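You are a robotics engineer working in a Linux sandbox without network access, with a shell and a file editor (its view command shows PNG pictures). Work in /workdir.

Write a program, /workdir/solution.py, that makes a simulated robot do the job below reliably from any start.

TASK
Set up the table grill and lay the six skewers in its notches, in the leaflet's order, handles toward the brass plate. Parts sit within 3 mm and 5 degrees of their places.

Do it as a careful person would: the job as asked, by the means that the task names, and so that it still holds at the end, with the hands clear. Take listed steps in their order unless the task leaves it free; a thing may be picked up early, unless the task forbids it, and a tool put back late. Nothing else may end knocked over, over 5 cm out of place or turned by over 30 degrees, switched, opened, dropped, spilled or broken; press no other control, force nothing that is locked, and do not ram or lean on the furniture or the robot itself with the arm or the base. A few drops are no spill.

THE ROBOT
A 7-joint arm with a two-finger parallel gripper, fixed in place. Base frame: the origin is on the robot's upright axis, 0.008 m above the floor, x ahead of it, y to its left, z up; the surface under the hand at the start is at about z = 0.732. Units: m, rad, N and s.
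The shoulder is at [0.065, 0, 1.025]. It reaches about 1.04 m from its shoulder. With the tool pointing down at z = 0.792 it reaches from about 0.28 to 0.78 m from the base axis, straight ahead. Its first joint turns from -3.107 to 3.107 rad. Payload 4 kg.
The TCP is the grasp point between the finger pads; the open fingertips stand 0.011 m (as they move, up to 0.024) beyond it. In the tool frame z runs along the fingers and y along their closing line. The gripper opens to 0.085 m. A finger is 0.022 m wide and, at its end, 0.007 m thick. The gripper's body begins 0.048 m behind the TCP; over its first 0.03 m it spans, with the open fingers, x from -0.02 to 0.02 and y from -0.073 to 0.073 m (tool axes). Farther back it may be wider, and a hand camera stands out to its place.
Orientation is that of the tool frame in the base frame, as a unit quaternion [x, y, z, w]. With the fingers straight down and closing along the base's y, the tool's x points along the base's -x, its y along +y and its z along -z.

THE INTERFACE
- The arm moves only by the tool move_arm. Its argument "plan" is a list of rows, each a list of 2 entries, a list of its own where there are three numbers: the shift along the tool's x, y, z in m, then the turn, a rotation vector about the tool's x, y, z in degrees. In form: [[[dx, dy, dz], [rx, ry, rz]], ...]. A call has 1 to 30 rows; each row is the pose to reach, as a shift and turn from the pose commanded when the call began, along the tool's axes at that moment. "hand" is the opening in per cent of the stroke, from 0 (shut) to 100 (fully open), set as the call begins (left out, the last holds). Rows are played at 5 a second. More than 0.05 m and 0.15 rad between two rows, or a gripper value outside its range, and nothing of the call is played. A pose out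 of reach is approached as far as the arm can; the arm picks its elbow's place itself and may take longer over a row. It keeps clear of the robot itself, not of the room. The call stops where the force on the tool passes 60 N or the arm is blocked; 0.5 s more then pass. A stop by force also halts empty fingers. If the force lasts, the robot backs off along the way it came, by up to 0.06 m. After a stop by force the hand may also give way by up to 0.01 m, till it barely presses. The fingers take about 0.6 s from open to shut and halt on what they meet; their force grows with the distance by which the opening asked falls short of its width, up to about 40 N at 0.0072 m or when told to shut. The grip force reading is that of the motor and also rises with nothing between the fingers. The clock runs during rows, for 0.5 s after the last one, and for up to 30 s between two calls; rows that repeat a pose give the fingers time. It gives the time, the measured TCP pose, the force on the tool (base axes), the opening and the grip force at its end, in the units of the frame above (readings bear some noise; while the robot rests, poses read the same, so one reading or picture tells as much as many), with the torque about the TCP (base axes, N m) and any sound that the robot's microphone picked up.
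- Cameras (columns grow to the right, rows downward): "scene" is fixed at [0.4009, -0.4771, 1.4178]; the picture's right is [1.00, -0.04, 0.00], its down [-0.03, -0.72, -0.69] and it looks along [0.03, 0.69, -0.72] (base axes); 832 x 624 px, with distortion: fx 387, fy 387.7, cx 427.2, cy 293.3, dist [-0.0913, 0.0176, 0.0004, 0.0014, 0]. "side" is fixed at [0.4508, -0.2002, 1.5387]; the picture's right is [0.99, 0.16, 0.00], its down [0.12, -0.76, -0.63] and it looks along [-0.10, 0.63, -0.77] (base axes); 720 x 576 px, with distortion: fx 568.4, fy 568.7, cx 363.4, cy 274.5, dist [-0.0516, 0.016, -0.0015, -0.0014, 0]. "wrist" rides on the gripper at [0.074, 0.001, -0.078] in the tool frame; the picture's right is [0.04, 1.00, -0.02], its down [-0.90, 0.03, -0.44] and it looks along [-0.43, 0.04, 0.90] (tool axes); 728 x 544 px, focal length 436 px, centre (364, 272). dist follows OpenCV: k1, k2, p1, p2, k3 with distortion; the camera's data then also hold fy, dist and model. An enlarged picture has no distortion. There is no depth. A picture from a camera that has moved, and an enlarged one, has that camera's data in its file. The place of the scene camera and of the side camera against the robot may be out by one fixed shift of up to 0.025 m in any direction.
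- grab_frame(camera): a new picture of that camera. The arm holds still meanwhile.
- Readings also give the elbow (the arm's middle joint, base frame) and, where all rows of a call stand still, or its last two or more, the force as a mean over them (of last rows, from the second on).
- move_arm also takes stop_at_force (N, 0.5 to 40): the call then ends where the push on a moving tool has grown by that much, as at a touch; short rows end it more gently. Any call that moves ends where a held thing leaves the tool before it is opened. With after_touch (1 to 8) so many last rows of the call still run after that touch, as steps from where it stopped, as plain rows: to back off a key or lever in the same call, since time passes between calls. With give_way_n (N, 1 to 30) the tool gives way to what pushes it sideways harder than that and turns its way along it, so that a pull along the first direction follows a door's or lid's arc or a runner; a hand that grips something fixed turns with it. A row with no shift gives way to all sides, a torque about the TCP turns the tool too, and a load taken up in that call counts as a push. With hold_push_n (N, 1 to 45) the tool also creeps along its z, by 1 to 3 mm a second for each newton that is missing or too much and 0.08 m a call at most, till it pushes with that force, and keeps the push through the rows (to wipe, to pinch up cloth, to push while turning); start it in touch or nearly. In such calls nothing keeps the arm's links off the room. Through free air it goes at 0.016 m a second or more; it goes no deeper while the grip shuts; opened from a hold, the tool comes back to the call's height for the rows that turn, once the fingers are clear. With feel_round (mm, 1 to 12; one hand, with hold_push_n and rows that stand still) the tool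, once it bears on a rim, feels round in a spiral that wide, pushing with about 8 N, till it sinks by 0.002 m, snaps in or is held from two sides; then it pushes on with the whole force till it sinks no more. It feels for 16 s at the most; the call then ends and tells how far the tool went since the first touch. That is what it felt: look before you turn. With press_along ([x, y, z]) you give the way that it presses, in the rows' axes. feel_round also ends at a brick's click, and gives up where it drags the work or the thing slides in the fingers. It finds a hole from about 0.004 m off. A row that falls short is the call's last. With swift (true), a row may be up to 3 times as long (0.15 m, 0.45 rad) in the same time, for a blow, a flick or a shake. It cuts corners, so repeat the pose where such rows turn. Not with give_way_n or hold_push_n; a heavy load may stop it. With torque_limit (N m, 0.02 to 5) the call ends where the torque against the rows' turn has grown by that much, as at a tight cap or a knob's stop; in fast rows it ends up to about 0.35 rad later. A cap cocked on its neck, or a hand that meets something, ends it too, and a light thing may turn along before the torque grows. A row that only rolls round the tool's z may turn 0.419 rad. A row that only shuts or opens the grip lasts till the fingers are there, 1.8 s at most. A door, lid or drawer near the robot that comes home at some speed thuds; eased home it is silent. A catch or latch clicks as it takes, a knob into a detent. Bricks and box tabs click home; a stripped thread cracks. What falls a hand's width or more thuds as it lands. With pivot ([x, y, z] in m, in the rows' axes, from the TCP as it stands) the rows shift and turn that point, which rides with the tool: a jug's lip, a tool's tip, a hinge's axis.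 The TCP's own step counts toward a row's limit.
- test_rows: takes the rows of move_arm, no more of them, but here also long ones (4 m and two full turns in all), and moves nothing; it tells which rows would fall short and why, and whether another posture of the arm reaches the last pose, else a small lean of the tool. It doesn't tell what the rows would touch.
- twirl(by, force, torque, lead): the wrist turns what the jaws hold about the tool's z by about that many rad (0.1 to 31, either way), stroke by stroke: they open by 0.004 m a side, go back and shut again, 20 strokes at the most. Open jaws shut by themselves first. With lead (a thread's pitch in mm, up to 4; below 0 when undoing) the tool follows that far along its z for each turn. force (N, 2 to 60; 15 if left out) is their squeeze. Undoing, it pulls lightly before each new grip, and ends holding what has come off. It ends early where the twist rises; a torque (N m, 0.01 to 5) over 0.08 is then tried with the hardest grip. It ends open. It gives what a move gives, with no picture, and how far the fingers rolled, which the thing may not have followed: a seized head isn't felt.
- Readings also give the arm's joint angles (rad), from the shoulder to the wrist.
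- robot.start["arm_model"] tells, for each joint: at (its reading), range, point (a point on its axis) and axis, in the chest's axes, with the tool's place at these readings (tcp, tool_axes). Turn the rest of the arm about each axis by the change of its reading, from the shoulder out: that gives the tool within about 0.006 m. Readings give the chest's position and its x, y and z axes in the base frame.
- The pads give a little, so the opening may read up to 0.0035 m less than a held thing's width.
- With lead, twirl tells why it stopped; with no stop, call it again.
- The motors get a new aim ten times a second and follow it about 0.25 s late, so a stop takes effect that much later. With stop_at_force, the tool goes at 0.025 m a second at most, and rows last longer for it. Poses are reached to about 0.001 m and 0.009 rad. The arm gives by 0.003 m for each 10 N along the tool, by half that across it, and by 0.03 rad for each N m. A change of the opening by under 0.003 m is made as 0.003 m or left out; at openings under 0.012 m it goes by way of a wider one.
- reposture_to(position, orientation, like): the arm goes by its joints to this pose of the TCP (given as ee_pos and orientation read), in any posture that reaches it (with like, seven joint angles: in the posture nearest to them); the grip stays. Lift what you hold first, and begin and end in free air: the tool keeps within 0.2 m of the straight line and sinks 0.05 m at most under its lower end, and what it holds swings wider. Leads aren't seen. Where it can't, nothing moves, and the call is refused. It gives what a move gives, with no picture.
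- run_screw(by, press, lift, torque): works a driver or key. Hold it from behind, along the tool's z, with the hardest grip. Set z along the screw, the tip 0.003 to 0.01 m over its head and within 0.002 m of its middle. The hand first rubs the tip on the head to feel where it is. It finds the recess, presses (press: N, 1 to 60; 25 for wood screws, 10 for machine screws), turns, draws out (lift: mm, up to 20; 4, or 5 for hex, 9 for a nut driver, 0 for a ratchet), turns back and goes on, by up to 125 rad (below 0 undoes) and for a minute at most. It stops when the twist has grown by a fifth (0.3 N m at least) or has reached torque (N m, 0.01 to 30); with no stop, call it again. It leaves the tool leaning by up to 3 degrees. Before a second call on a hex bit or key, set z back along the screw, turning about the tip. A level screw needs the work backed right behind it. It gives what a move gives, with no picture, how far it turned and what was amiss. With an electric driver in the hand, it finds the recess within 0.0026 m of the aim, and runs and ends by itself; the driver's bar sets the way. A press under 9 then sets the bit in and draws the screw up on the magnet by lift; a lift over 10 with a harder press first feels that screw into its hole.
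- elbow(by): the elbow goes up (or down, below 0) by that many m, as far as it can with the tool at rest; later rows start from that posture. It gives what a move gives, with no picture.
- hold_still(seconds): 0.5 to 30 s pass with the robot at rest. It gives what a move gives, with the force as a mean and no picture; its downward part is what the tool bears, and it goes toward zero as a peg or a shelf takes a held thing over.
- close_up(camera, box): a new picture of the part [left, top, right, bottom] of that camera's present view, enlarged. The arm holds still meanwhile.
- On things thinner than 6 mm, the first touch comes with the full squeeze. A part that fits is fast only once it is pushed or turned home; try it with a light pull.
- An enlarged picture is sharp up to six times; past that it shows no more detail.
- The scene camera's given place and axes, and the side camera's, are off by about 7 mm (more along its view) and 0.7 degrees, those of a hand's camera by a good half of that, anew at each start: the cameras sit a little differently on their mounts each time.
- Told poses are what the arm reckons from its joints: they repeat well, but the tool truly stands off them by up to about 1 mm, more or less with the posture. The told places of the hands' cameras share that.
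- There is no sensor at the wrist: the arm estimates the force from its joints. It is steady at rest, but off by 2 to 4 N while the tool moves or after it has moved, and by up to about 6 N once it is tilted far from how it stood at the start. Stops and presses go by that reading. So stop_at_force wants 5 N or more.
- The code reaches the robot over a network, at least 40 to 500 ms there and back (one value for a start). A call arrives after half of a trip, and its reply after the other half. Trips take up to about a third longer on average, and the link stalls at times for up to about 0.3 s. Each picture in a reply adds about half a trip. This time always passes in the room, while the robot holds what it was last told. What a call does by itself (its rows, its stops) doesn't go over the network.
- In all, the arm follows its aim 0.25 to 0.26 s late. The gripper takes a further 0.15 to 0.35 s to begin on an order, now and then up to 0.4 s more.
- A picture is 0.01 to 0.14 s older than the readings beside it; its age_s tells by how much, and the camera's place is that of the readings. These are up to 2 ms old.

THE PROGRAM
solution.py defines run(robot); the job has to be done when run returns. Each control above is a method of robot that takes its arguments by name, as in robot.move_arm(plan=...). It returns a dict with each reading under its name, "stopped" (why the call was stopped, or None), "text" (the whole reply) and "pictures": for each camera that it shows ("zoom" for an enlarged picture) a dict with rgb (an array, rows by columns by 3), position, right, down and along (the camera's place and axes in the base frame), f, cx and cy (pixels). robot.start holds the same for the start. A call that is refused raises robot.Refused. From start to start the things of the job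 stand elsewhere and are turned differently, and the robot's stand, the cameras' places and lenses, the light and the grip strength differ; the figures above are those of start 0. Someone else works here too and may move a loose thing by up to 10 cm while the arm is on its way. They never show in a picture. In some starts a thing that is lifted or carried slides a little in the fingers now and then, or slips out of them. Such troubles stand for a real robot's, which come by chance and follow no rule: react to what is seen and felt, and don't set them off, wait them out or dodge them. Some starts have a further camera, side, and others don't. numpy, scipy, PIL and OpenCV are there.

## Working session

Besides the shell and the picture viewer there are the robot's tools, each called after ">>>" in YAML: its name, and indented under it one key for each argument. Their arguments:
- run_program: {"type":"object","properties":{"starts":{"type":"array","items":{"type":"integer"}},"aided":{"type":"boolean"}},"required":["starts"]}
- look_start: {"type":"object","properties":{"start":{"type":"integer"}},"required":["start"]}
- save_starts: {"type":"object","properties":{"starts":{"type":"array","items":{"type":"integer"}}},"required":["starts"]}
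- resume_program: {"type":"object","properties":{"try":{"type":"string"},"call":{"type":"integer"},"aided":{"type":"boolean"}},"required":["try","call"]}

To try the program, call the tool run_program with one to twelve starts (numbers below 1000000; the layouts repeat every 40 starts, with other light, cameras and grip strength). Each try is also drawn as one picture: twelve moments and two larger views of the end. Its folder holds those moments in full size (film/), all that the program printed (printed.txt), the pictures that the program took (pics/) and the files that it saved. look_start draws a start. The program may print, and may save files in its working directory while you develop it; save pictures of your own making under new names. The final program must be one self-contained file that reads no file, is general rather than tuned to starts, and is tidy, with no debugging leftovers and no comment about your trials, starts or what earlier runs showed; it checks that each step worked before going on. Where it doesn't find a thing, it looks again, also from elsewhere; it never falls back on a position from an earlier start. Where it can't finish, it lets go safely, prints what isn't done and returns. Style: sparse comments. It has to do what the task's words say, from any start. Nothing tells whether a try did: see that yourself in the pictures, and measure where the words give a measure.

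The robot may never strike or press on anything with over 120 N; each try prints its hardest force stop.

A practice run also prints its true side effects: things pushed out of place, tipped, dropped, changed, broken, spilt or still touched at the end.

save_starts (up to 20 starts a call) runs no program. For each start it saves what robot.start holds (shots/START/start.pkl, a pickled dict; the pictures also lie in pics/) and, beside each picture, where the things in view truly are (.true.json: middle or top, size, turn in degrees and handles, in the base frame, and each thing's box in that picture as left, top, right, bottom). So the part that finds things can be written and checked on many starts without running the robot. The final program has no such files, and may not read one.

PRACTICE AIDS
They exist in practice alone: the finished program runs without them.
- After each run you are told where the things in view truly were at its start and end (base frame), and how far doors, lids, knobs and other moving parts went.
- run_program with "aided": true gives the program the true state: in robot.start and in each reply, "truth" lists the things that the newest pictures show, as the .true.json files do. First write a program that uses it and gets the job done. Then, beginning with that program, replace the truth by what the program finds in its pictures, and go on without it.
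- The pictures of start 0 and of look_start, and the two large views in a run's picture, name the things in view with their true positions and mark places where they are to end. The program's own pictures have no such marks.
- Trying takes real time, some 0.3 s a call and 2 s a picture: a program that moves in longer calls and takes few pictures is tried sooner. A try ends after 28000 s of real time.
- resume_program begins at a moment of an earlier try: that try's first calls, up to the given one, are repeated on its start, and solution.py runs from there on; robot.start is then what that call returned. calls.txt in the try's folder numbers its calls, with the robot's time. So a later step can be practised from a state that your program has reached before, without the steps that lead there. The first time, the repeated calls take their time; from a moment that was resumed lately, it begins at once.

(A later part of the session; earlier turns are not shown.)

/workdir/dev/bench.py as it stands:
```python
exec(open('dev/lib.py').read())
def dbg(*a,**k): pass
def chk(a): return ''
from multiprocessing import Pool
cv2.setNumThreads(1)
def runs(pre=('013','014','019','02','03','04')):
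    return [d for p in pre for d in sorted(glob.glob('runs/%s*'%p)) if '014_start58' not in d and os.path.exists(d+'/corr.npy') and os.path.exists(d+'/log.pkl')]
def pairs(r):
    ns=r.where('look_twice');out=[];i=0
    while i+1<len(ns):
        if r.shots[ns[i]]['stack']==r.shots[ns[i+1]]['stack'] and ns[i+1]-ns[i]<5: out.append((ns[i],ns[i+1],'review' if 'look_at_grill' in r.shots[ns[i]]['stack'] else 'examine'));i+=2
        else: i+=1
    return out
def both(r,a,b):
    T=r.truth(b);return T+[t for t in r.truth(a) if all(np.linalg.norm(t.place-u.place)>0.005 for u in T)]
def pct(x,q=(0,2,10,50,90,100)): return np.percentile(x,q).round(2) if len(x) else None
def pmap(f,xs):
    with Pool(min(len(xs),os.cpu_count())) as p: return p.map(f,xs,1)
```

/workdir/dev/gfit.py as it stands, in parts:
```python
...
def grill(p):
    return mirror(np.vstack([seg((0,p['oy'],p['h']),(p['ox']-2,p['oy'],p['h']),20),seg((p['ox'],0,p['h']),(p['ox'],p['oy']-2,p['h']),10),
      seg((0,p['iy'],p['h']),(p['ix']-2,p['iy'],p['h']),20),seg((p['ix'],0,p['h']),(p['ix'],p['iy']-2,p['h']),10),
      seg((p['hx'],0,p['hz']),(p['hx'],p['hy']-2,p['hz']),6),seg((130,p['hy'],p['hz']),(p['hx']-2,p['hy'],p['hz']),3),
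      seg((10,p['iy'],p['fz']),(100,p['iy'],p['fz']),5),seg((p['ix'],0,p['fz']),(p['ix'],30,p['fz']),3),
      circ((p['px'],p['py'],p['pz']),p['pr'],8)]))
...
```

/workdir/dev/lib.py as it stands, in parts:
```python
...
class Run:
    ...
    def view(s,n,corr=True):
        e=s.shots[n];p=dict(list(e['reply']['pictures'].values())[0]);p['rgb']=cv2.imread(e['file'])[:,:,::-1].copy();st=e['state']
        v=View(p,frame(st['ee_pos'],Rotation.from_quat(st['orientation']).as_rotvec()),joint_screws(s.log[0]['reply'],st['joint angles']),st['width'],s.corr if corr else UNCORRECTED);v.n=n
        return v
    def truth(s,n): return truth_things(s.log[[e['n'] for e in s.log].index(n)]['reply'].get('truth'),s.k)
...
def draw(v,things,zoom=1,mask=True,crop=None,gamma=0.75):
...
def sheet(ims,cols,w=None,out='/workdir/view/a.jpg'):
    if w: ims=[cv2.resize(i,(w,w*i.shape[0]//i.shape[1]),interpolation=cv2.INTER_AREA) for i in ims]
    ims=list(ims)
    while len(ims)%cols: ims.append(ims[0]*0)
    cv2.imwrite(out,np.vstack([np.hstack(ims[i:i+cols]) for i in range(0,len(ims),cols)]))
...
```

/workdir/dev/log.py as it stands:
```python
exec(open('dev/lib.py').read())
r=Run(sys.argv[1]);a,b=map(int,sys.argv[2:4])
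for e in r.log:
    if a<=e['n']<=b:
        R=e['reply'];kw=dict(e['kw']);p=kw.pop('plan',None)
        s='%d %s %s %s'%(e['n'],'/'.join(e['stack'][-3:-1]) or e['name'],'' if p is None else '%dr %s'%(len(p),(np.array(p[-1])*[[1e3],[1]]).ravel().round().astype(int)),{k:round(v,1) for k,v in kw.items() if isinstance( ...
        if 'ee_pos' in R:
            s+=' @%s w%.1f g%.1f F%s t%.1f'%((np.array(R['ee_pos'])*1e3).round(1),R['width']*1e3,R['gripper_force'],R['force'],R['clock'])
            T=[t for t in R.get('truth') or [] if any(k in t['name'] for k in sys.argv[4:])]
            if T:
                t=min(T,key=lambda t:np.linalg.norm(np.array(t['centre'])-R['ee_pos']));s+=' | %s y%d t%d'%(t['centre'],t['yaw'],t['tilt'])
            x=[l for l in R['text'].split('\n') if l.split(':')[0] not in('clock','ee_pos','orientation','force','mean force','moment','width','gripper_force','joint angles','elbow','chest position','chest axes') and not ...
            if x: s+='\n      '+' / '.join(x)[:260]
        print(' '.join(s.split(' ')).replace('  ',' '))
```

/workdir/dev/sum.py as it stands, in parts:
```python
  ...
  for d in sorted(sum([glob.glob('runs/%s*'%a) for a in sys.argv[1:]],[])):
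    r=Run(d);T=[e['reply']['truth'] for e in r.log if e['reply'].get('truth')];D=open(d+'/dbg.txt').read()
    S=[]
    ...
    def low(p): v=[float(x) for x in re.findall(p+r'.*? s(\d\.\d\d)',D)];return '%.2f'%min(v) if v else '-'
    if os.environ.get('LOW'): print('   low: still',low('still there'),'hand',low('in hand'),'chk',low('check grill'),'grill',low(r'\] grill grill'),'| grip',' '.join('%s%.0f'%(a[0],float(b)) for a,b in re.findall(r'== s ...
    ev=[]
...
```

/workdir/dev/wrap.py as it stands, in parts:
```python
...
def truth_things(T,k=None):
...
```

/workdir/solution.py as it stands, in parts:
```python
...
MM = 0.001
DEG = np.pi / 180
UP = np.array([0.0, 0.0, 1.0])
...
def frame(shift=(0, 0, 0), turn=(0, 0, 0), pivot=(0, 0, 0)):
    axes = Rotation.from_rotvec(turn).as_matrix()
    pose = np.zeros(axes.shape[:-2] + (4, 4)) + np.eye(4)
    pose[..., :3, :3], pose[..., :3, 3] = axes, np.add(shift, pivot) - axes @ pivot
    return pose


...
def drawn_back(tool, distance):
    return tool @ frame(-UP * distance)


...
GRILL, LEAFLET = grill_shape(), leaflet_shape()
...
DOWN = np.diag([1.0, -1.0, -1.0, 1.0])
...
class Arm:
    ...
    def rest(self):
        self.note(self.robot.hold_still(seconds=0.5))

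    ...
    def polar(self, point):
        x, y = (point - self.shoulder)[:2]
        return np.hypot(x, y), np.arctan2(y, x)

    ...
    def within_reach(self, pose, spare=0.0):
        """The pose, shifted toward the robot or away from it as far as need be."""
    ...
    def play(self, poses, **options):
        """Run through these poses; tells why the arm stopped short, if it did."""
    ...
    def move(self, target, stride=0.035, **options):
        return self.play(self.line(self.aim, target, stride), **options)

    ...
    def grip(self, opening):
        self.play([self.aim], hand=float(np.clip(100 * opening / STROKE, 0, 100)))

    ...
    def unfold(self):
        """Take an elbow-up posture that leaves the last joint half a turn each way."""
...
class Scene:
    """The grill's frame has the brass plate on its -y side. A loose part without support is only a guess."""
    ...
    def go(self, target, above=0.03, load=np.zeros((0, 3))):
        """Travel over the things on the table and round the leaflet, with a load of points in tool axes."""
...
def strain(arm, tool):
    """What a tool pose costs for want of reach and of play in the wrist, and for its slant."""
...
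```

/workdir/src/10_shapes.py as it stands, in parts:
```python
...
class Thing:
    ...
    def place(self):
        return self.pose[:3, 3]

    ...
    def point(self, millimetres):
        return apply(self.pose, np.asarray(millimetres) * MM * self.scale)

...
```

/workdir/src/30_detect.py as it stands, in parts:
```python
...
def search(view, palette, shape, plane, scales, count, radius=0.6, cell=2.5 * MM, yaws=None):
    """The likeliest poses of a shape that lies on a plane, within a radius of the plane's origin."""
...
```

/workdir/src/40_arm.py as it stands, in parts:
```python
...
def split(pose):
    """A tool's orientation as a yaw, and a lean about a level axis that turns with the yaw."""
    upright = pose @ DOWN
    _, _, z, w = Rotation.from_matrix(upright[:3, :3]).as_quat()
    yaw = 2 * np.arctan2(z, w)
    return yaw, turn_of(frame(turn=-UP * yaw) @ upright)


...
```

```bash
cd /workdir && python3 dev/log.py runs/021_start65 379 400 | cut -c1-220; python3 - <<'E'
import pickle
L=pickle.load(open('/workdir/runs/021_start65/log.pkl','rb'))
for e in L:
    if e['n'] in (388,389): print(e['kw'],e['reply']['text'])
E
```

```text
379 look/look {'seconds': 0.5} @[548. 258.1 929.8] w85.1 g0.1 F[0.1, -0.1, -0.5] t562.4
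380 look_twice/look 
381 approach/grip 1r [0 0 0 0 0 0] {'hand': 28.9} @[548. 258.1 929.8] w24.8 g0.2 F[0.1, -0.1, -0.4] t568.7
382 approach/go 10r [ 16 -69 124 -7 -28 -1] @[542.6 350.6 820.3] w24.8 g0.1 F[1.3, -0.2, -0.9] t571.3
383 still_there/look {'seconds': 0.5} @[542.6 350.6 820.6] w24.8 g0.1 F[1.1, 0.0, -1.1] t572.5
384 approach/still_there 
385 approach/move 10r [ 0 0 40 0 0 0] {'stop_at_force': 7} @[543.6 343.7 780.5] w24.8 g0.0 F[2.0, -0.8, 0.1] t575.3
386 still_there/look {'seconds': 0.5} @[543.3 344.1 781.6] w24.8 g0.2 F[2.0, -0.8, 0.1] t576.5
387 approach/still_there 
388 pinch/grip 1r [0 0 0 0 0 0] {'hand': 22.5} @[543. 343.9 781.8] w19.1 g0.6 F[1.8, -0.7, 0.2] t578.7
   stopped in row 1: the held thing left the tool; the commanded pose is now the measured one
389 bring/move 3r [ -3  4 -30  0  0  0] @[543. 343.7 812.5] w19.1 g0.1 F[0.6, 0.1, -2.0] t579.9
390 play/feels {'seconds': 0.5} @[542.8 343.5 811.8] w19.1 g0.1 F[0.4, 0.0, -2.1] t581.0
391 play/feels {'seconds': 0.5} @[542.9 343.5 812. ] w19.1 g0.0 F[0.6, 0.1, -2.1] t582.2
392 play/feels {'seconds': 0.5} @[542.8 343.5 811.9] w19.1 g0.1 F[0.4, -0.1, -2.1] t583.3
393 play/feels {'seconds': 0.5} @[542.8 343.5 811.9] w19.1 g0.1 F[0.4, 0.0, -2.1] t584.4
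394 play/feels {'seconds': 0.5} @[542.9 343.5 812. ] w19.1 g0.1 F[0.6, 0.0, -2.0] t585.5
395 play/feels {'seconds': 0.5} @[542.8 343.5 811.9] w19.1 g0.1 F[0.4, 0.0, -2.0] t586.7
396 release/grip 1r [0 0 0 0 0 0] {'hand': 28.9} @[542.8 343.5 811.9] w24.4 g0.1 F[0.3, 0.2, -2.1] t587.7
397 let_go/move 3r [ 0  0 -35  0  0  0] @[542.5 348.7 846.4] w24.4 g0.1 F[0.6, 0.7, -2.6] t588.9
398 look/go 10r [ -57 -111 -160  8  28  -7] @[422.3 413. 996.7] w24.4 g0.1 F[1.9, -0.4, -0.8] t591.5
399 look/grip 1r [0 0 0 0 0 0] {'hand': 100.0} @[422.4 413. 996.8] w84.8 g0.0 F[2.0, -0.4, -0.8] t593.1
400 look/look {'seconds': 0.5} @[422.5 413. 996.8] w84.8 g0.0 F[1.9, -0.3, -0.8] t594.3
{'plan': [[[1.1102230246251565e-16, -2.7755575615628914e-17, 0.0], [-3.6577537789623373e-16, -1.862353738521541e-16, 1.0391023920546886e-15]]], 'hand': 22.50757494310035} clock: 578.7
ee_pos: [0.543, 0.3439, 0.7818]
orientation: [0.922, 0.38, -0.024, 0.076]
force: [1.8, -0.7, 0.2]
mean force: [1.93, -0.7, 0.15]
moment: [0.06, 0.02, 0.13]
width: 0.0191
gripper_force: 0.6
joint angles: [0.63, 1.002, -0.117, 1.129, 0.255, 1.122, -0.042]
elbow: [0.3489, 0.2049, 1.2522]
joints allow a turn about the tool's z of: [3.665, -3.491]
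chest position: [0.0001, 0.0, 1.0247]
chest axes: [[1.0, 0.0, 0.0], [0.0, 1.0, 0.0], [0.0, 0.0, 1.0]]
stopped in row 1: the held thing left the tool; the commanded pose is now the measured one
{'plan': [[[-0.0010193078586301363, 0.00121802173383051, -0.009873066116726337], [-7.797655889903308e-16, -1.9259014999533804e-16, -1.2187034094701794e-15]], [[-0.0020386157172603836, 0.00243604346766102, -0.019746132233452784], [-1.1722884222147436e-15, 2.0497918518760155e-16, -1.1781788546999447e-15]], [[-0.00305792357589052, 0.0036540652014915576, -0.029619198350179232], [-1.1722884222147436e-15, 2.0497918518760155e-16, -1.1781788546999447e-15]]]} clock: 579.9
ee_pos: [0.543, 0.3437, 0.8125]
orientation: [0.922, 0.38, -0.024, 0.076]
force: [0.6, 0.1, -2.0]
moment: [-0.2, -0.07, 0.11]
width: 0.0191
gripper_force: 0.1
joint angles: [0.628, 0.96, -0.122, 1.11, 0.248, 1.18, -0.03]
elbow: [0.3421, 0.1982, 1.2671]
joints allow a turn about the tool's z of: [3.665, -3.491]
chest position: [0.0001, 0.0, 1.0247]
chest axes: [[1.0, 0.0, 0.0], [0.0, 1.0, 0.0], [0.0, 0.0, 1.0]]
```

```bash
cd /workdir && cat > /tmp/m1.py <<'E'
exec(open('dev/bench.py').read())
r=Run('runs/021_start65')
ims=[]
for n in (377,380,387,407,410,436):
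    v=r.view(n);T=[t for t in r.truth(n) if t.kind=='mince' and t.place[2]<r.z+0.04]
    print(n,[t.raw for t in T])
    ims.append(draw(v,T,3 if n not in(387,436) else 1,crop=(T[0].point((-15,0,0)),600,500)))
sheet(ims,3)
for e in r.log:
    if e['name']=='move_arm' and 'pinch' in e['stack']:
        p=[x for x in r.log if x['n']<e['n'] and 'clock' in x['reply']][-1]
        print(e['n'],round(p['reply']['width']*1e3,1),round(e['kw']['hand']*.85,1),round(e['reply']['width']*1e3,1),e['reply']['gripper_force'],round(e['reply']['clock']-p['reply']['clock'],1),e['reply']['stopped'])
E
python3 /tmp/m1.py
```

```text
377 [{'name': 'mince skewer', 'centre': [0.518, 0.316, 0.762], 'size': [0.02, 0.192, 0.02], 'yaw': -45.0, 'tilt': 0, 'foot_top_z': [0.752, 0.772]}]
380 [{'name': 'mince skewer', 'centre': [0.518, 0.316, 0.762], 'size': [0.02, 0.192, 0.02], 'yaw': -45.0, 'tilt': 0, 'foot_top_z': [0.752, 0.772]}]
387 [{'name': 'mince skewer', 'centre': [0.518, 0.316, 0.762], 'size': [0.02, 0.192, 0.02], 'yaw': -45.0, 'tilt': 0, 'foot_top_z': [0.752, 0.772]}]
407 [{'name': 'mince skewer', 'centre': [0.518, 0.315, 0.762], 'size': [0.02, 0.192, 0.02], 'yaw': -44.0, 'tilt': 0, 'foot_top_z': [0.752, 0.772]}]
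410 [{'name': 'mince skewer', 'centre': [0.518, 0.315, 0.762], 'size': [0.02, 0.192, 0.02], 'yaw': -44.0, 'tilt': 0, 'foot_top_z': [0.752, 0.772]}]
436 [{'name': 'mince skewer', 'centre': [0.518, 0.315, 0.762], 'size': [0.02, 0.192, 0.02], 'yaw': -44.0, 'tilt': 0, 'foot_top_z': [0.752, 0.772]}]
221 28.4 19.1 19.5 1.2 1.5 None
257 28.4 18.7 19.5 3.4 1.6 None
290 24.8 18.7 18.8 39.9 1.2 None
320 24.1 18.7 19.5 1.4 1.4 None
354 27.7 18.7 19.5 3.5 1.5 None
388 24.8 19.1 19.1 0.6 2.2 stopped in row 1: the held thing left the tool; the commanded pose is now the measured one
479 24.4 19.1 19.5 0.4 1.4 None
574 24.4 19.1 20.1 1.9 1.4 None
624 28.4 18.7 19.5 3.2 1.5 None
660 27.7 18.7 19.5 3.3 2.2 None
```

View /workdir/view/a.jpg

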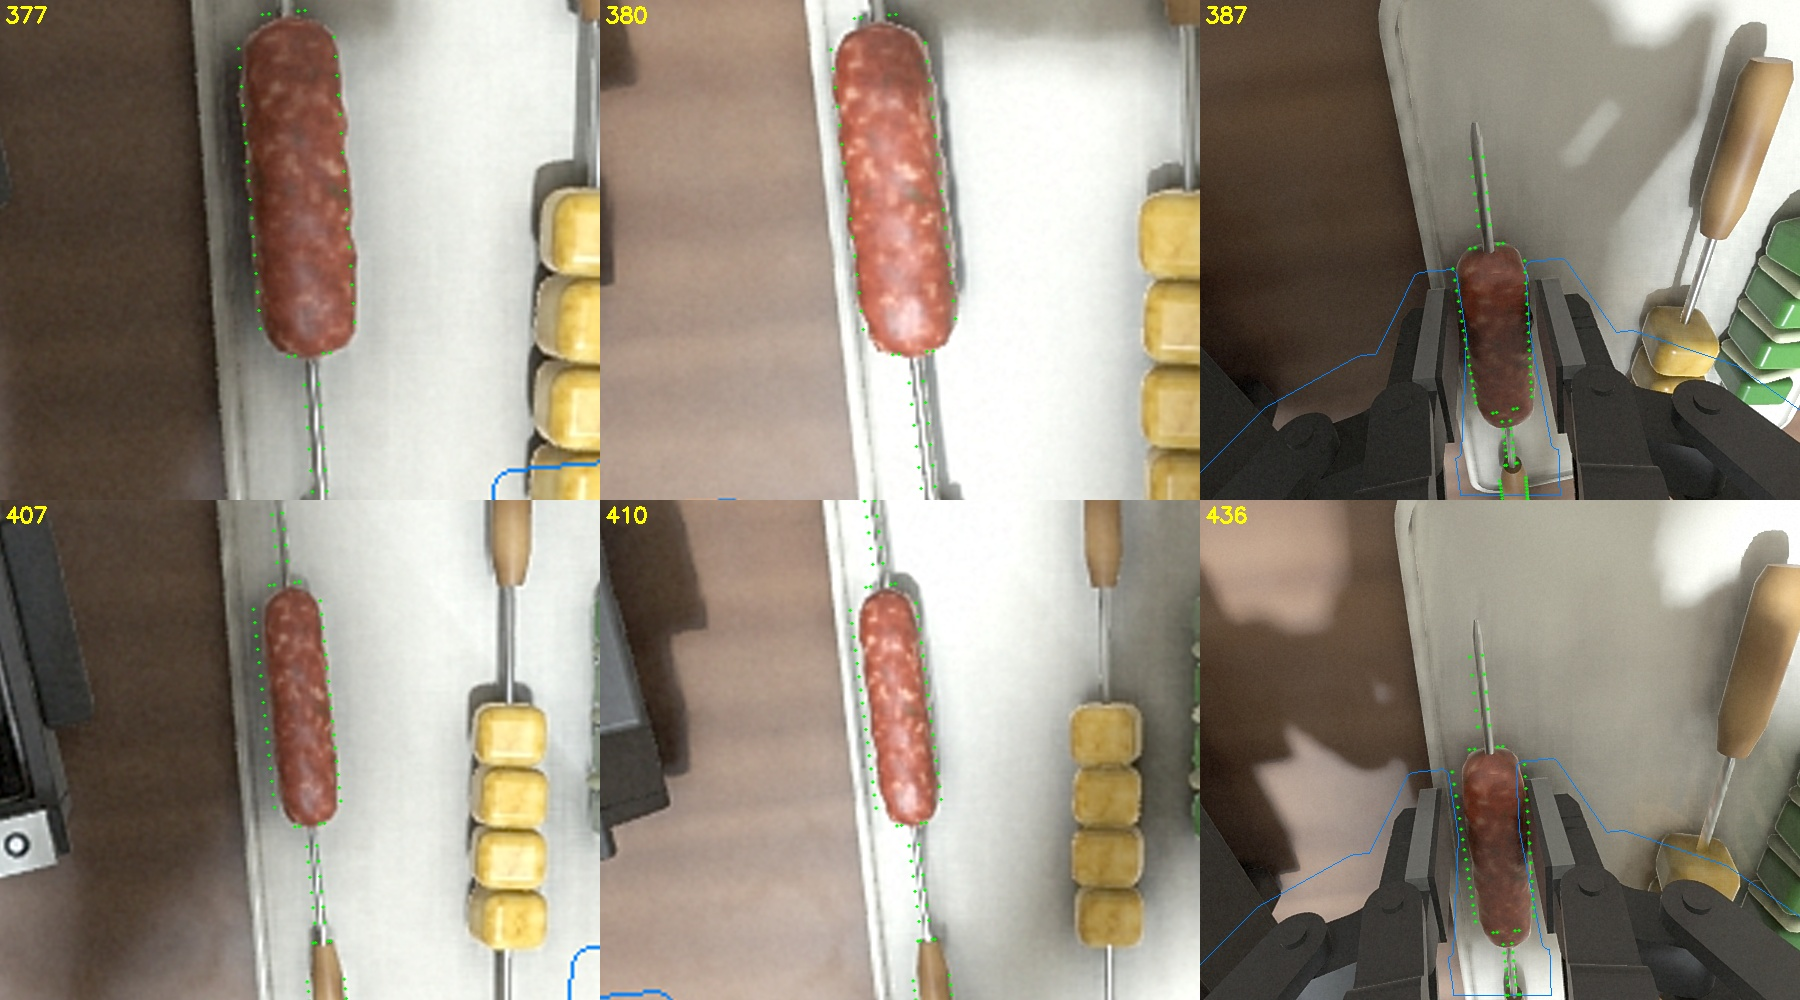

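```bash
cd /workdir && cat > /tmp/m2.py <<'E'
exec(open('dev/bench.py').read())
import re
rows=[]
for d in runs(('019','02')):
    r=Run(d);txt=open(d+'/dbg.txt').read().split('\n')
    for i,e in enumerate(r.log):
        if e['name']=='move_arm' and 'pinch' in e['stack'] and 'release' not in e['stack']:
            p=[x for x in r.log[:i] if 'clock' in x['reply']][-1];nx=[x['reply'] for x in r.log[i+1:i+4] if 'clock' in x['reply']]
            l=[t for t in txt if re.match(r'\[\d+\] (==|grasp)',t) and int(t[1:t.index(']')])<e['n']][-2:]
            kind=re.search(r'\((\w+)\)',l[0]);w=21*r.k
            rows.append((kind and kind.group(1),round(p['reply']['width']*1e3-w,1),round(e['kw']['hand']*.85-w,1),round(e['reply']['width']*1e3-w,1),e['reply']['gripper_force'],nx[0]['gripper_force'],round(e['reply']['clock']-p['reply']['clock'],1),bool(e['reply']['stopped']),d[5:],e['n'],l[1].split('grasp')[1]))
print(len(rows))
for k in ('mince','chicken','pepper'):
    R=[x for x in rows if x[0]==k];W=[x for x in R if x[1]>6.5]
    print(k,'wide',len(W),pct([x[4] for x in W]),pct([x[3] for x in W]))
    for x in R:
        if x[1]<=6.5 or x[4]>6 or x[7]: print('  ',*x)
E
python3 /tmp/m2.py; ls dev old | head -60
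```

```text
174
mince wide 29 [0.4 0.4 0.4 0.9 1.6 3.5] [-1.1  -1.1  -0.82 -0.4  -0.2   0.  ]
   mince 4.9 -0.9 -0.4 1.3 1.2 1.4 False 019_start42 234  cost 3.6 yaw 180 [0. 0.] [-12.   0.  17.] 25
   mince 4.8 -0.9 -0.8 1.5 0.6 1.5 False 019_start45 137  cost 4.0 yaw 180 [6. 0.] [-24.   0.  18.] 24
   mince 4.9 -0.9 0.2 0.5 0.4 1.3 False 019_start51 297  cost 3.7 yaw 0 [0. 0.] [-11.   0.  17.] 24
   mince 4.1 -0.9 -0.7 2.8 1.5 1.7 False 019_start54 169  cost 19.4 yaw 181 [  6. -14.] [-27.   6.  24.] 26
   mince 5.0 -0.9 -0.4 0.6 0.8 1.3 False 019_start54 251  cost 3.1 yaw 0 [0. 0.] [-12.   0.  17.] 26
   mince 4.6 -0.9 -1.0 0.5 1.2 1.5 False 019_start58 191  cost 1.4 yaw 180 [-6.  0.] [-10.   0.  18.] 25
   mince 4.2 -0.8 -0.2 0.0 0.9 1.3 False 020_start50 287  cost 4.7 yaw 0 [-6.  0.] [-10.   0.  18.] 25
   mince 5.0 -0.8 -0.2 1.5 0.7 1.6 False 020_start50 372  cost 4.5 yaw 0 [ 0. -7.] [-12.   2.  18.] 25
   mince 4.4 -0.8 -0.5 1.1 0.9 1.4 False 020_start52 249  cost 3.0 yaw 0 [0. 0.] [-12.   0.  17.] 26
   mince 5.0 -0.8 -0.6 1.0 0.6 1.4 False 020_start59 138  cost 6.9 yaw 180 [-6.  0.] [ 2.  0. 18.] 25
   mince 4.6 -0.8 -0.2 0.6 0.3 1.2 False 020_start59 247  cost 5.9 yaw 0 [0. 7.] [-12.  -2.  18.] 25
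   mince 5.0 -0.8 -0.3 1.9 0.7 1.1 False 020_start60 507  cost 3.5 yaw 180 [0. 0.] [-11.   0.  17.] 24
   mince 5.1 -0.8 -0.6 1.1 1.3 2.1 False 020_start61 223  cost 6.5 yaw 0 [0. 0.] [12.  0. 17.] 25
   mince 4.2 -0.8 -0.2 1.4 0.9 1.9 False 020_start61 266  cost 4.2 yaw 0 [12.  0.] [-16.   0.  19.] 25
   mince 4.3 -0.8 -0.5 0.9 1.0 1.4 False 020_start63 280  cost 3.5 yaw 180 [-6.  0.] [-10.   0.  18.] 25
   mince 4.9 -0.8 -0.4 1.0 0.7 2.0 False 020_start72 143  cost 11.7 yaw 0 [-6. -7.] [-22.   2.  19.] 26
   mince 4.4 -0.8 -0.4 1.3 1.2 2.1 False 020_start72 224  cost 4.5 yaw 180 [0. 0.] [-12.   0.  17.] 26
   mince 4.5 -0.9 -0.8 1.3 0.6 1.2 False 021_start60 319  cost 3.6 yaw 180 [0. 0.] [-11.   0.  17.] 24
   mince 4.6 -0.8 -0.5 0.2 0.8 1.5 False 021_start64 191  cost 6.4 yaw 0 [0. 0.] [-23.   0.  17.] 24
   mince 4.9 -0.8 -0.9 0.6 0.1 2.2 True 021_start65 388  cost 18.1 yaw 0 [-6. -7.] [14.  2. 19.] 25
   mince 4.5 -0.8 -0.4 0.4 0.6 1.4 False 021_start65 479  cost 17.4 yaw 0 [-6. -7.] [14.  2. 19.] 25
   mince 4.5 -0.8 0.2 1.9 0.0 1.4 False 021_start65 574  cost 17.0 yaw 0 [-6. -7.] [14.  2. 19.] 25
   mince 4.3 -0.8 -0.1 1.0 1.0 1.8 False 021_start66 302  cost 4.1 yaw 0 [-6.  0.] [-10.   0.  18.] 25
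   mince 4.3 -0.8 -0.2 1.0 1.1 1.4 False 021_start67 302  cost 4.0 yaw 180 [0. 0.] [-12.   0.  17.] 25
   mince 4.6 -0.8 -1.0 0.9 0.7 1.9 False 021_start68 346  cost 3.3 yaw 0 [0. 0.] [-12.   0.  17.] 25
   mince 4.2 -0.9 -0.3 0.6 0.9 2.2 False 021_start69 298  cost 3.4 yaw 0 [0. 0.] [-12.   0.  17.] 25
   mince 4.3 -0.8 -0.4 0.6 1.0 1.2 False 021_start70 214  cost 2.0 yaw 0 [12.  0.] [-16.   0.  18.] 26
   mince 4.7 -0.8 -0.7 1.7 1.2 1.3 False 021_start70 328  cost 2.7 yaw 0 [0. 0.] [-12.   0.  17.] 26
   mince 4.4 -0.9 -0.2 0.6 0.8 1.4 False 021_start71 298  cost 4.1 yaw 180 [0. 0.] [-12.   0.  17.] 25
   mince 4.5 -0.9 -0.3 1.0 1.1 2.4 False 021_start73 306  cost 5.8 yaw 0 [6. 0.] [-14.   0.  18.] 25
chicken wide 17 [1.4  1.5  1.88 2.4  3.78 4.3 ] [-0.5  -0.5  -0.44 -0.3   0.1   0.6 ]
   chicken 4.9 -1.3 -0.4 1.8 1.4 2.4 True 019_start42 179  cost 3.4 yaw 0 [0. 0.] [-12.   0.  17.] 25
   chicken 4.4 -1.3 -0.4 2.1 2.4 1.4 False 019_start42 260  cost 3.9 yaw 0 [-6.  0.] [-10.   0.  18.] 25
   chicken 7.9 -1.3 0.4 4.3 3.4 2.5 True 019_start45 250  cost 4.1 yaw 180 [ 0. -7.] [-11.   2.  19.] 28
   chicken 4.6 -1.3 -0.4 3.1 2.8 1.2 False 019_start51 244  cost 9.8 yaw 0 [-6.  0.] [-21.   0.  22.] 24
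   chicken 4.9 -1.3 -0.4 1.8 2.5 1.3 False 019_start51 332  cost 3.7 yaw 0 [6. 0.] [-13.   0.  18.] 24
   chicken 5.0 -1.3 -0.4 1.3 0.9 1.5 False 019_start54 199  cost 3.3 yaw 0 [6. 0.] [-14.   0.  18.] 26
   chicken 5.0 -1.3 0.8 0.6 1.6 2.3 True 019_start54 276  cost 3.6 yaw 0 [-6.  0.] [-10.   0.  18.] 26
   chicken 4.3 -1.3 -0.5 2.4 2.8 1.5 False 019_start58 217  cost 4.9 yaw 180 [0. 0.] [-12.   0.  17.] 25
   chicken 5.1 -1.3 -0.2 1.1 1.3 1.5 False 019_start58 300  cost 3.4 yaw 180 [-6.  0.] [-10.   0.  18.] 25
   chicken 4.2 -1.2 -0.2 3.1 2.8 1.5 False 020_start50 319  cost 3.9 yaw 0 [-6.  0.] [-10.   0.  18.] 25
   chicken 4.2 -1.2 -0.2 1.2 0.8 1.3 False 020_start50 398  cost 4.6 yaw 180 [0. 0.] [-12.   0.  17.] 25
   chicken 5.2 -1.2 0.6 3.6 2.3 1.5 False 020_start52 172  cost 5.1 yaw 0 [-6. -7.] [-10.   2.  19.] 26
   chicken 4.6 -1.2 -0.0 2.1 2.3 1.4 False 020_start52 277  cost 3.8 yaw 0 [-6.  0.] [-10.   0.  18.] 26
   chicken 4.2 -1.2 -1.4 27.8 0.0 1.3 False 020_start59 166  cost 3.7 yaw 0 [0. 0.] [-12.   0.  17.] 25
   chicken 4.6 -1.2 -0.6 2.1 2.4 1.5 False 020_start59 192  cost 3.7 yaw 0 [0. 0.] [-12.   0.  17.] 25
   chicken 4.6 -1.2 -0.2 2.1 2.1 1.3 False 020_start59 275  cost 3.5 yaw 0 [0. 0.] [-12.   0.  17.] 25
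   chicken 5.2 -1.2 -0.8 9.5 9.7 1.8 False 020_start60 539  cost 3.6 yaw 180 [0. 0.] [-11.   0.  17.] 24
   chicken 4.6 -1.2 -0.2 2.3 2.3 1.9 False 020_start61 173  cost 3.5 yaw 0 [0. 0.] [-12.   0.  17.] 25
   chicken 5.1 -1.2 -0.2 1.7 2.1 1.8 False 020_start61 292  cost 3.7 yaw 0 [0. 0.] [-12.   0.  17.] 25
   chicken 4.3 -1.2 -0.5 4.1 3.2 1.6 False 020_start63 223  cost 3.3 yaw 180 [0. 0.] [-12.   0.  17.] 25
   chicken 4.3 -1.2 -0.2 1.5 0.9 1.5 False 020_start63 309  cost 3.3 yaw 180 [0. 0.] [-12.   0.  17.] 25
   chicken 4.4 -1.2 1.0 4.1 2.8 2.0 False 020_start72 171  cost 6.3 yaw -1 [ -6. -14.] [-10.   5.  20.] 26
   chicken 4.1 -1.2 -0.7 11.9 1.6 1.8 False 020_start72 253  cost 4.3 yaw 0 [0. 0.] [-12.   0.  17.] 26
   chicken 5.0 -1.3 -0.3 1.7 2.4 1.0 False 021_start60 248  cost 3.6 yaw 180 [0. 0.] [-11.   0.  17.] 24
   chicken 4.5 -1.3 -0.3 2.6 2.1 2.5 True 021_start60 353  cost 3.6 yaw 180 [0. 0.] [-11.   0.  17.] 24
   chicken 4.9 -1.2 -1.1 39.9 0.0 1.2 False 021_start65 290  cost 4.4 yaw 0 [0. 0.] [-11.   0.  17.] 25
   chicken 4.2 -1.2 -0.4 1.4 0.7 1.4 False 021_start65 320  cost 5.1 yaw 0 [0. 0.] [-11.   0.  17.] 25
   chicken 4.3 -1.2 -0.5 3.3 2.5 2.0 False 021_start66 228  cost 3.5 yaw 0 [0. 0.] [-12.   0.  17.] 25
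   chicken 4.3 -1.2 -0.5 3.3 3.3 2.1 False 021_start66 341  cost 9.7 yaw 180 [24.  0.] [-32.   0.  20.] 25
   chicken 5.0 -1.2 -0.2 2.3 3.3 2.1 True 021_start67 230  cost 3.5 yaw 180 [0. 0.] [-12.   0.  17.] 25
   chicken 4.6 -1.2 -0.2 2.6 2.2 1.3 False 021_start67 339  cost 3.7 yaw 180 [0. 0.] [-12.   0.  17.] 25
   chicken 4.6 -1.2 -0.5 2.1 2.3 1.9 False 021_start68 277  cost 3.0 yaw 0 [0. 0.] [-12.   0.  17.] 25
   chicken 4.6 -1.2 -0.5 2.9 2.5 2.1 False 021_start68 382  cost 3.3 yaw 0 [0. 0.] [-12.   0.  17.] 25
   chicken 4.2 -1.3 -0.6 3.3 3.0 2.0 False 021_start69 231  cost 3.4 yaw 0 [0. 0.] [-12.   0.  17.] 25
   chicken 4.7 -1.3 -0.3 3.6 3.8 1.9 False 021_start69 332  cost 3.6 yaw 0 [0. 0.] [-12.   0.  17.] 25
   chicken 4.0 -1.2 -0.4 1.0 1.7 1.3 False 021_start70 253  cost 2.9 yaw 0 [0. 0.] [-12.   0.  17.] 26
   chicken 5.0 -1.2 -0.4 1.5 1.6 1.4 False 021_start70 361  cost 5.7 yaw 180 [18.  0.] [-18.   0.  19.] 26
   chicken 5.1 -1.3 -0.2 1.0 1.7 1.4 False 021_start71 227  cost 3.7 yaw 0 [0. 0.] [-12.   0.  17.] 25
   chicken 4.4 -1.3 -0.9 7.2 0.0 1.2 False 021_start71 332  cost 4.4 yaw 0 [12.  0.] [-16.   0.  19.] 25
   chicken 5.1 -1.3 -0.2 1.8 1.5 1.4 False 021_start71 362  cost 4.4 yaw 0 [12.  0.] [-16.   0.  19.] 25
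   chicken 4.5 -1.3 -0.3 2.4 2.1 2.3 False 021_start73 234  cost 3.4 yaw 0 [0. 0.] [-12.   0.  17.] 25
   chicken 4.5 -1.3 -0.3 3.1 2.7 2.1 False 021_start73 339  cost 3.7 yaw 0 [6. 0.] [-14.   0.  18.] 25
pepper wide 17 [1.1  1.1  1.28 2.2  3.38 3.7 ] [-0.5 -0.5 -0.5 -0.3 -0.2 -0.2]
   pepper 4.4 -1.3 -0.4 2.3 2.4 1.5 False 019_start42 205  cost 3.6 yaw 0 [0. 0.] [-12.   0.  17.] 25
   pepper 4.1 -1.3 -0.9 8.4 0.2 1.2 False 019_start42 287  cost 3.4 yaw 0 [0. 0.] [-12.   0.  17.] 25
   pepper 4.9 -1.3 -0.9 13.0 0.0 1.8 False 019_start42 311  cost 3.4 yaw 0 [0. 0.] [-12.   0.  17.] 25
   pepper 4.9 -1.3 7.6 0.4 2.9 2.2 False 019_start42 335  cost 3.4 yaw 0 [0. 0.] [-12.   0.  17.] 25
   pepper 4.0 -1.3 1.8 5.2 5.1 1.4 False 019_start51 270  cost 5.9 yaw 1 [  6. -14.] [-14.   5.  20.] 24
   pepper 4.9 -1.3 1.2 5.9 6.3 1.3 False 019_start51 359  cost 11.1 yaw 180 [  0. -14.] [-11.   5.  19.] 24
   pepper 5.0 -1.3 -0.4 1.5 1.4 1.5 False 019_start54 225  cost 3.3 yaw 0 [0. 0.] [-12.   0.  17.] 26
   pepper 5.0 -1.3 -0.4 1.5 1.7 1.5 False 019_start54 303  cost 4.1 yaw 0 [-12.   0.] [-8.  0. 18.] 26
   pepper 5.1 -1.3 0.4 3.0 2.6 1.4 False 019_start58 247  cost 4.7 yaw 180 [0. 7.] [-12.  -2.  18.] 25
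   pepper 4.3 -1.3 -0.5 2.6 2.4 1.3 False 019_start58 326  cost 5.1 yaw 180 [0. 0.] [-12.   0.  17.] 25
   pepper 5.0 -1.3 -0.3 2.5 2.3 2.1 False 020_start47 272  cost 4.0 yaw 0 [-6.  0.] [-9.  0. 18.] 24
   pepper 4.7 -1.2 0.7 4.3 3.1 1.6 False 020_start50 347  cost 4.8 yaw 0 [-6. -7.] [-10.   2.  19.] 25
   pepper 4.7 -1.2 -0.2 2.4 2.4 1.3 False 020_start50 426  cost 3.9 yaw 180 [0. 0.] [-12.   0.  17.] 25
   pepper 4.4 -1.2 -0.8 19.1 0.0 1.2 False 020_start52 200  cost 2.9 yaw 0 [0. 0.] [-12.   0.  17.] 26
   pepper 4.6 -1.2 -0.0 3.0 2.6 1.2 False 020_start52 224  cost 2.9 yaw 0 [0. 0.] [-12.   0.  17.] 26
   pepper 4.4 -1.2 -0.0 0.9 1.8 1.4 False 020_start52 306  cost 2.9 yaw 0 [0. 0.] [-12.   0.  17.] 26
   pepper 4.2 -1.2 -0.2 2.9 3.4 1.3 False 020_start59 218  cost 3.7 yaw 180 [0. 0.] [-12.   0.  17.] 25
   pepper 4.2 -1.2 -0.2 1.4 0.8 2.4 True 020_start59 300  cost 3.7 yaw 180 [0. 0.] [-12.   0.  17.] 25
   pepper 4.2 -1.2 -0.2 2.6 3.0 1.9 False 020_start61 198  cost 3.7 yaw 0 [-6.  0.] [-10.   0.  18.] 25
   pepper 5.1 -1.2 -0.2 1.9 1.9 1.9 False 020_start61 320  cost 3.7 yaw 0 [0. 0.] [-12.   0.  17.] 25
   pepper 4.3 -1.2 0.6 6.9 5.9 1.6 False 020_start63 251  cost 9.5 yaw 180 [  0. -14.] [ 0.  5. 19.] 25
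   pepper 4.3 -1.2 -0.5 3.9 3.5 1.5 False 020_start63 338  cost 5.5 yaw 180 [0. 0.] [-12.   0.  17.] 25
   pepper 4.4 -1.2 -0.4 2.1 1.8 2.0 False 020_start72 198  cost 3.4 yaw 0 [-6.  0.] [-10.   0.  18.] 26
   pepper 4.4 -1.2 -0.4 1.8 1.6 1.8 False 020_start72 278  cost 3.0 yaw 0 [0. 0.] [-12.   0.  17.] 26
   pepper 4.5 -1.3 -0.3 2.1 1.8 1.2 False 021_start60 285  cost 3.8 yaw 180 [0. 0.] [-11.   0.  17.] 24
   pepper 5.0 -1.3 -0.3 1.4 1.3 1.6 False 021_start60 389  cost 3.9 yaw 180 [-6.  0.] [-9.  0. 18.] 24
   pepper 4.8 -1.2 -0.5 2.5 2.2 2.0 False 021_start66 265  cost 3.7 yaw 0 [0. 0.] [-12.   0.  17.] 25
   pepper 4.3 -1.2 -0.5 3.6 3.2 2.2 False 021_start66 378  cost 3.4 yaw 0 [0. 0.] [-12.   0.  17.] 25
   pepper 4.6 -1.2 -0.2 2.6 2.4 1.4 False 021_start67 267  cost 3.7 yaw 180 [0. 0.] [-12.   0.  17.] 25
   pepper 4.3 -1.2 -0.2 2.6 3.0 1.1 False 021_start67 374  cost 3.7 yaw 180 [0. 0.] [-12.   0.  17.] 25
   pepper 4.6 -1.2 -0.5 2.2 2.6 2.1 False 021_start68 312  cost 3.0 yaw 0 [0. 0.] [-12.   0.  17.] 25
   pepper 4.6 -1.2 -0.5 3.1 3.6 2.1 False 021_start68 417  cost 4.0 yaw 0 [-6.  0.] [-10.   0.  18.] 25
   pepper 4.7 -1.3 -0.6 3.3 3.1 2.0 False 021_start69 265  cost 3.6 yaw 0 [0. 0.] [-12.   0.  17.] 25
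   pepper 4.2 -1.3 -0.3 2.1 1.4 1.9 False 021_start69 365  cost 3.7 yaw 0 [6. 0.] [-13.   0.  18.] 25
   pepper 5.0 -1.2 -0.4 1.5 2.2 1.2 False 021_start70 289  cost 2.9 yaw 0 [6. 0.] [-14.   0.  18.] 26
   pepper 4.0 -1.2 0.0 1.6 1.6 1.8 False 021_start70 397  cost 6.2 yaw 180 [6. 0.] [-14.   0.  18.] 26
   pepper 5.1 -1.3 -0.2 1.5 1.5 1.4 False 021_start71 263  cost 3.4 yaw 0 [0. 0.] [-12.   0.  17.] 25
   pepper 4.4 -1.3 -0.5 2.6 2.1 1.4 False 021_start71 398  cost 5.6 yaw 180 [0. 0.] [-12.   0.  17.] 25
   pepper 5.1 -1.3 -0.3 1.2 1.2 2.3 False 021_start73 269  cost 3.6 yaw 0 [0. 0.] [-12.   0.  17.] 25
   pepper 4.8 -1.3 8.1 0.1 1.8 3.6 True 021_start73 374  cost 3.6 yaw 0 [0. 0.] [-12.   0.  17.] 25
dev:
base.py
bench.py
build.sh
cal.py
collect.py
d.sh
dist.py
droop.py
ed.py
exp_grip.py
exp_rail.py
exp_stat.py
exp_stat2.py
exp_stat3.py
exp_stat4.py
geo.py
geo2.py
gfit.py
gfit2.py
gstat.py
lay.py
leaf.py
lib.py
lm.py
log.py
ls.py
m.py
mont.py
pinch.py
plot.py
show.py
size.py
slips.py
stats.py
sum.py
t_cal.py
t_det.py
t_det2.py
t_f.py
t_plan.py
tilts.py
wrap.py

old:
src_010
src_013
src_014
src_020
src_021
```

```bash
cd /workdir && cat dev/exp_stat4.py; cat dev/build.sh; ls runs | grep "^01[5-8]"; head -c 1500 runs/016*/printed.txt | head -60
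```

```text
def run(robot):
    arm = Arm(robot); scene = Scene(arm)
    T0 = robot.start['truth']; k = _L.k
    things = truth_things(T0, k); scene.grill = [t for t in things if t.shape is GRILL][0]; scene.table = scene.grill.place[2]; scene.scale = k
    arm.unfold()
    def cycle(tag, wide, cmd, n):
        for _ in range(n):
            arm.grip(wide); t0 = _L.log[-1]['reply']['clock']; arm.grip(cmd); s = ['%.1f/%.1f' % (arm.opening * 1e3, arm.squeeze)]; dt = _L.log[-1]['reply']['clock'] - t0
            for _ in range(0):
                arm.note(robot.hold_still(seconds=0.5)); s.append('%.1f/%.1f' % (arm.opening * 1e3, arm.squeeze))
            dbg(tag, '%.1f' % (cmd * 1e3), 'dt%.1f' % dt, *s)
        arm.grip(wide)
    def at(thing, x, floor, wide):
        best = None
        for yaw in (0, 180):
            for lean in range(-30, 31, 3):
                hold = frame((x * MM * k, 0, 0), (0, lean * DEG, 0)) @ frame(turn=UP * yaw * DEG) @ DOWN
                hold = drawn_back(hold, 0.0245 + (floor * MM + 0.011 * abs(np.sin(lean * DEG))) / np.cos(lean * DEG))
                c = abs(lean) / 5 + strain(arm, thing.pose @ hold)
                if best is None or c < best[0]: best = c, thing.pose @ hold
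        arm.grip(wide); scene.go(arm.within_reach(drawn_back(best[1], 0.04))); arm.move(best[1], 5 * MM)
    def leave(): arm.move(arm.within_reach(drawn_back(arm.aim, 0.04)))
    sk = lambda kind: sorted([t for t in things if t.kind == kind], key=lambda t: arm.polar(t.place)[0])
    wide = (21 * k + 8) * MM
    for thing, (more, less) in zip(sk('mince'), ((8, 0.9), (2.4, 1.1))):
        at(thing, -15, -8, wide); cycle('m%.1f' % less, (21 * k + more) * MM, (21 * k - less) * MM, 70); arm.grip(wide); leave()
#!/bin/bash
cd /workdir
if [ "$1" = final ]; then cat src/*.py | grep -v '^\s*dbg(' > solution.py; else cat src/*.py dev/wrap.py > solution.py; fi
python -m pyflakes solution.py 2>/dev/null; python -c "import ast;ast.parse(open('solution.py').read())"
015_start22
015_start4
015_start49
015_start72
016_start22
016_start72
017_start22
017_start4
017_start54
017_start72
018_start22
018_start54
018_start58
018_start72
==> runs/016_start22/printed.txt <==
real 423 s, cpu 1 s, 458 calls

==> runs/016_start72/printed.txt <==
real 475 s, cpu 1 s, 457 calls
```

```bash
cd /workdir && cat > dev/exp_stat5.py <<'E'
def run(robot):
    arm = Arm(robot); scene = Scene(arm)
    T0 = robot.start['truth']; k = _L.k
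    things = truth_things(T0, k); scene.grill = [t for t in things if t.shape is GRILL][0]; scene.table = scene.grill.place[2]; scene.scale = k
    arm.unfold(); rnd = np.random.default_rng(int(k * 1e4))
    def at(thing, x, floor, wide):
        best = None
        for yaw in (0, 180):
            for lean in range(-30, 31, 3):
                hold = frame((x * MM * k, 0, 0), (0, lean * DEG, 0)) @ frame(turn=UP * yaw * DEG) @ DOWN
                hold = drawn_back(hold, 0.0245 + (floor * MM + 0.011 * abs(np.sin(lean * DEG))) / np.cos(lean * DEG))
                c = abs(lean) / 5 + strain(arm, thing.pose @ hold)
                if best is None or c < best[0]: best = c, thing.pose @ hold
        arm.grip(wide); scene.go(arm.within_reach(drawn_back(best[1], 0.04))); arm.move(best[1], 5 * MM)
        return best[1]
    def leave(): arm.move(arm.within_reach(drawn_back(arm.aim, 0.04)))
    sk = lambda kind: sorted([t for t in things if t.kind == kind], key=lambda t: arm.polar(t.place)[0])
    w = 21 * k
    for thing in (sk('chicken')[0], sk('pepper')[0]):
        home = at(thing, -12, -7.5, (w + 4.5) * MM)
        for rep in range(9):
            for more, less in ((4.5, 1.3), (4.5, 0.9), (4.5, 0.6), (6.2, 1.3), (8, 1.3), (3, 1.3), (8, 0.9)):
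                for _ in range(2):
                    if not arm.play([home @ frame((0, rnd.uniform(-.8, .8) * MM, 0))], hand=(w + more) / .85): break
                w0 = arm.opening * 1e3 - w; t0 = _L.log[-1]['reply']['clock']
                st = arm.play([arm.aim], hand=(w - less) / .85); a = (arm.opening * 1e3 - w, arm.squeeze); dt = _L.log[-1]['reply']['clock'] - t0
                arm.rest()
                dbg('P', thing.kind, more, less, '%.1f %.1f %.1f %.1f %.1f %.1f' % (w0, dt, *a, arm.opening * 1e3 - w, arm.squeeze), int(bool(st)))
        arm.grip((w + 5) * MM); arm.grip((w + 5) * MM); leave()
E
cp solution.py old/solution_021.py; cat src/*.py dev/exp_stat5.py dev/wrap.py > solution.py
```

```text
(no output)
```

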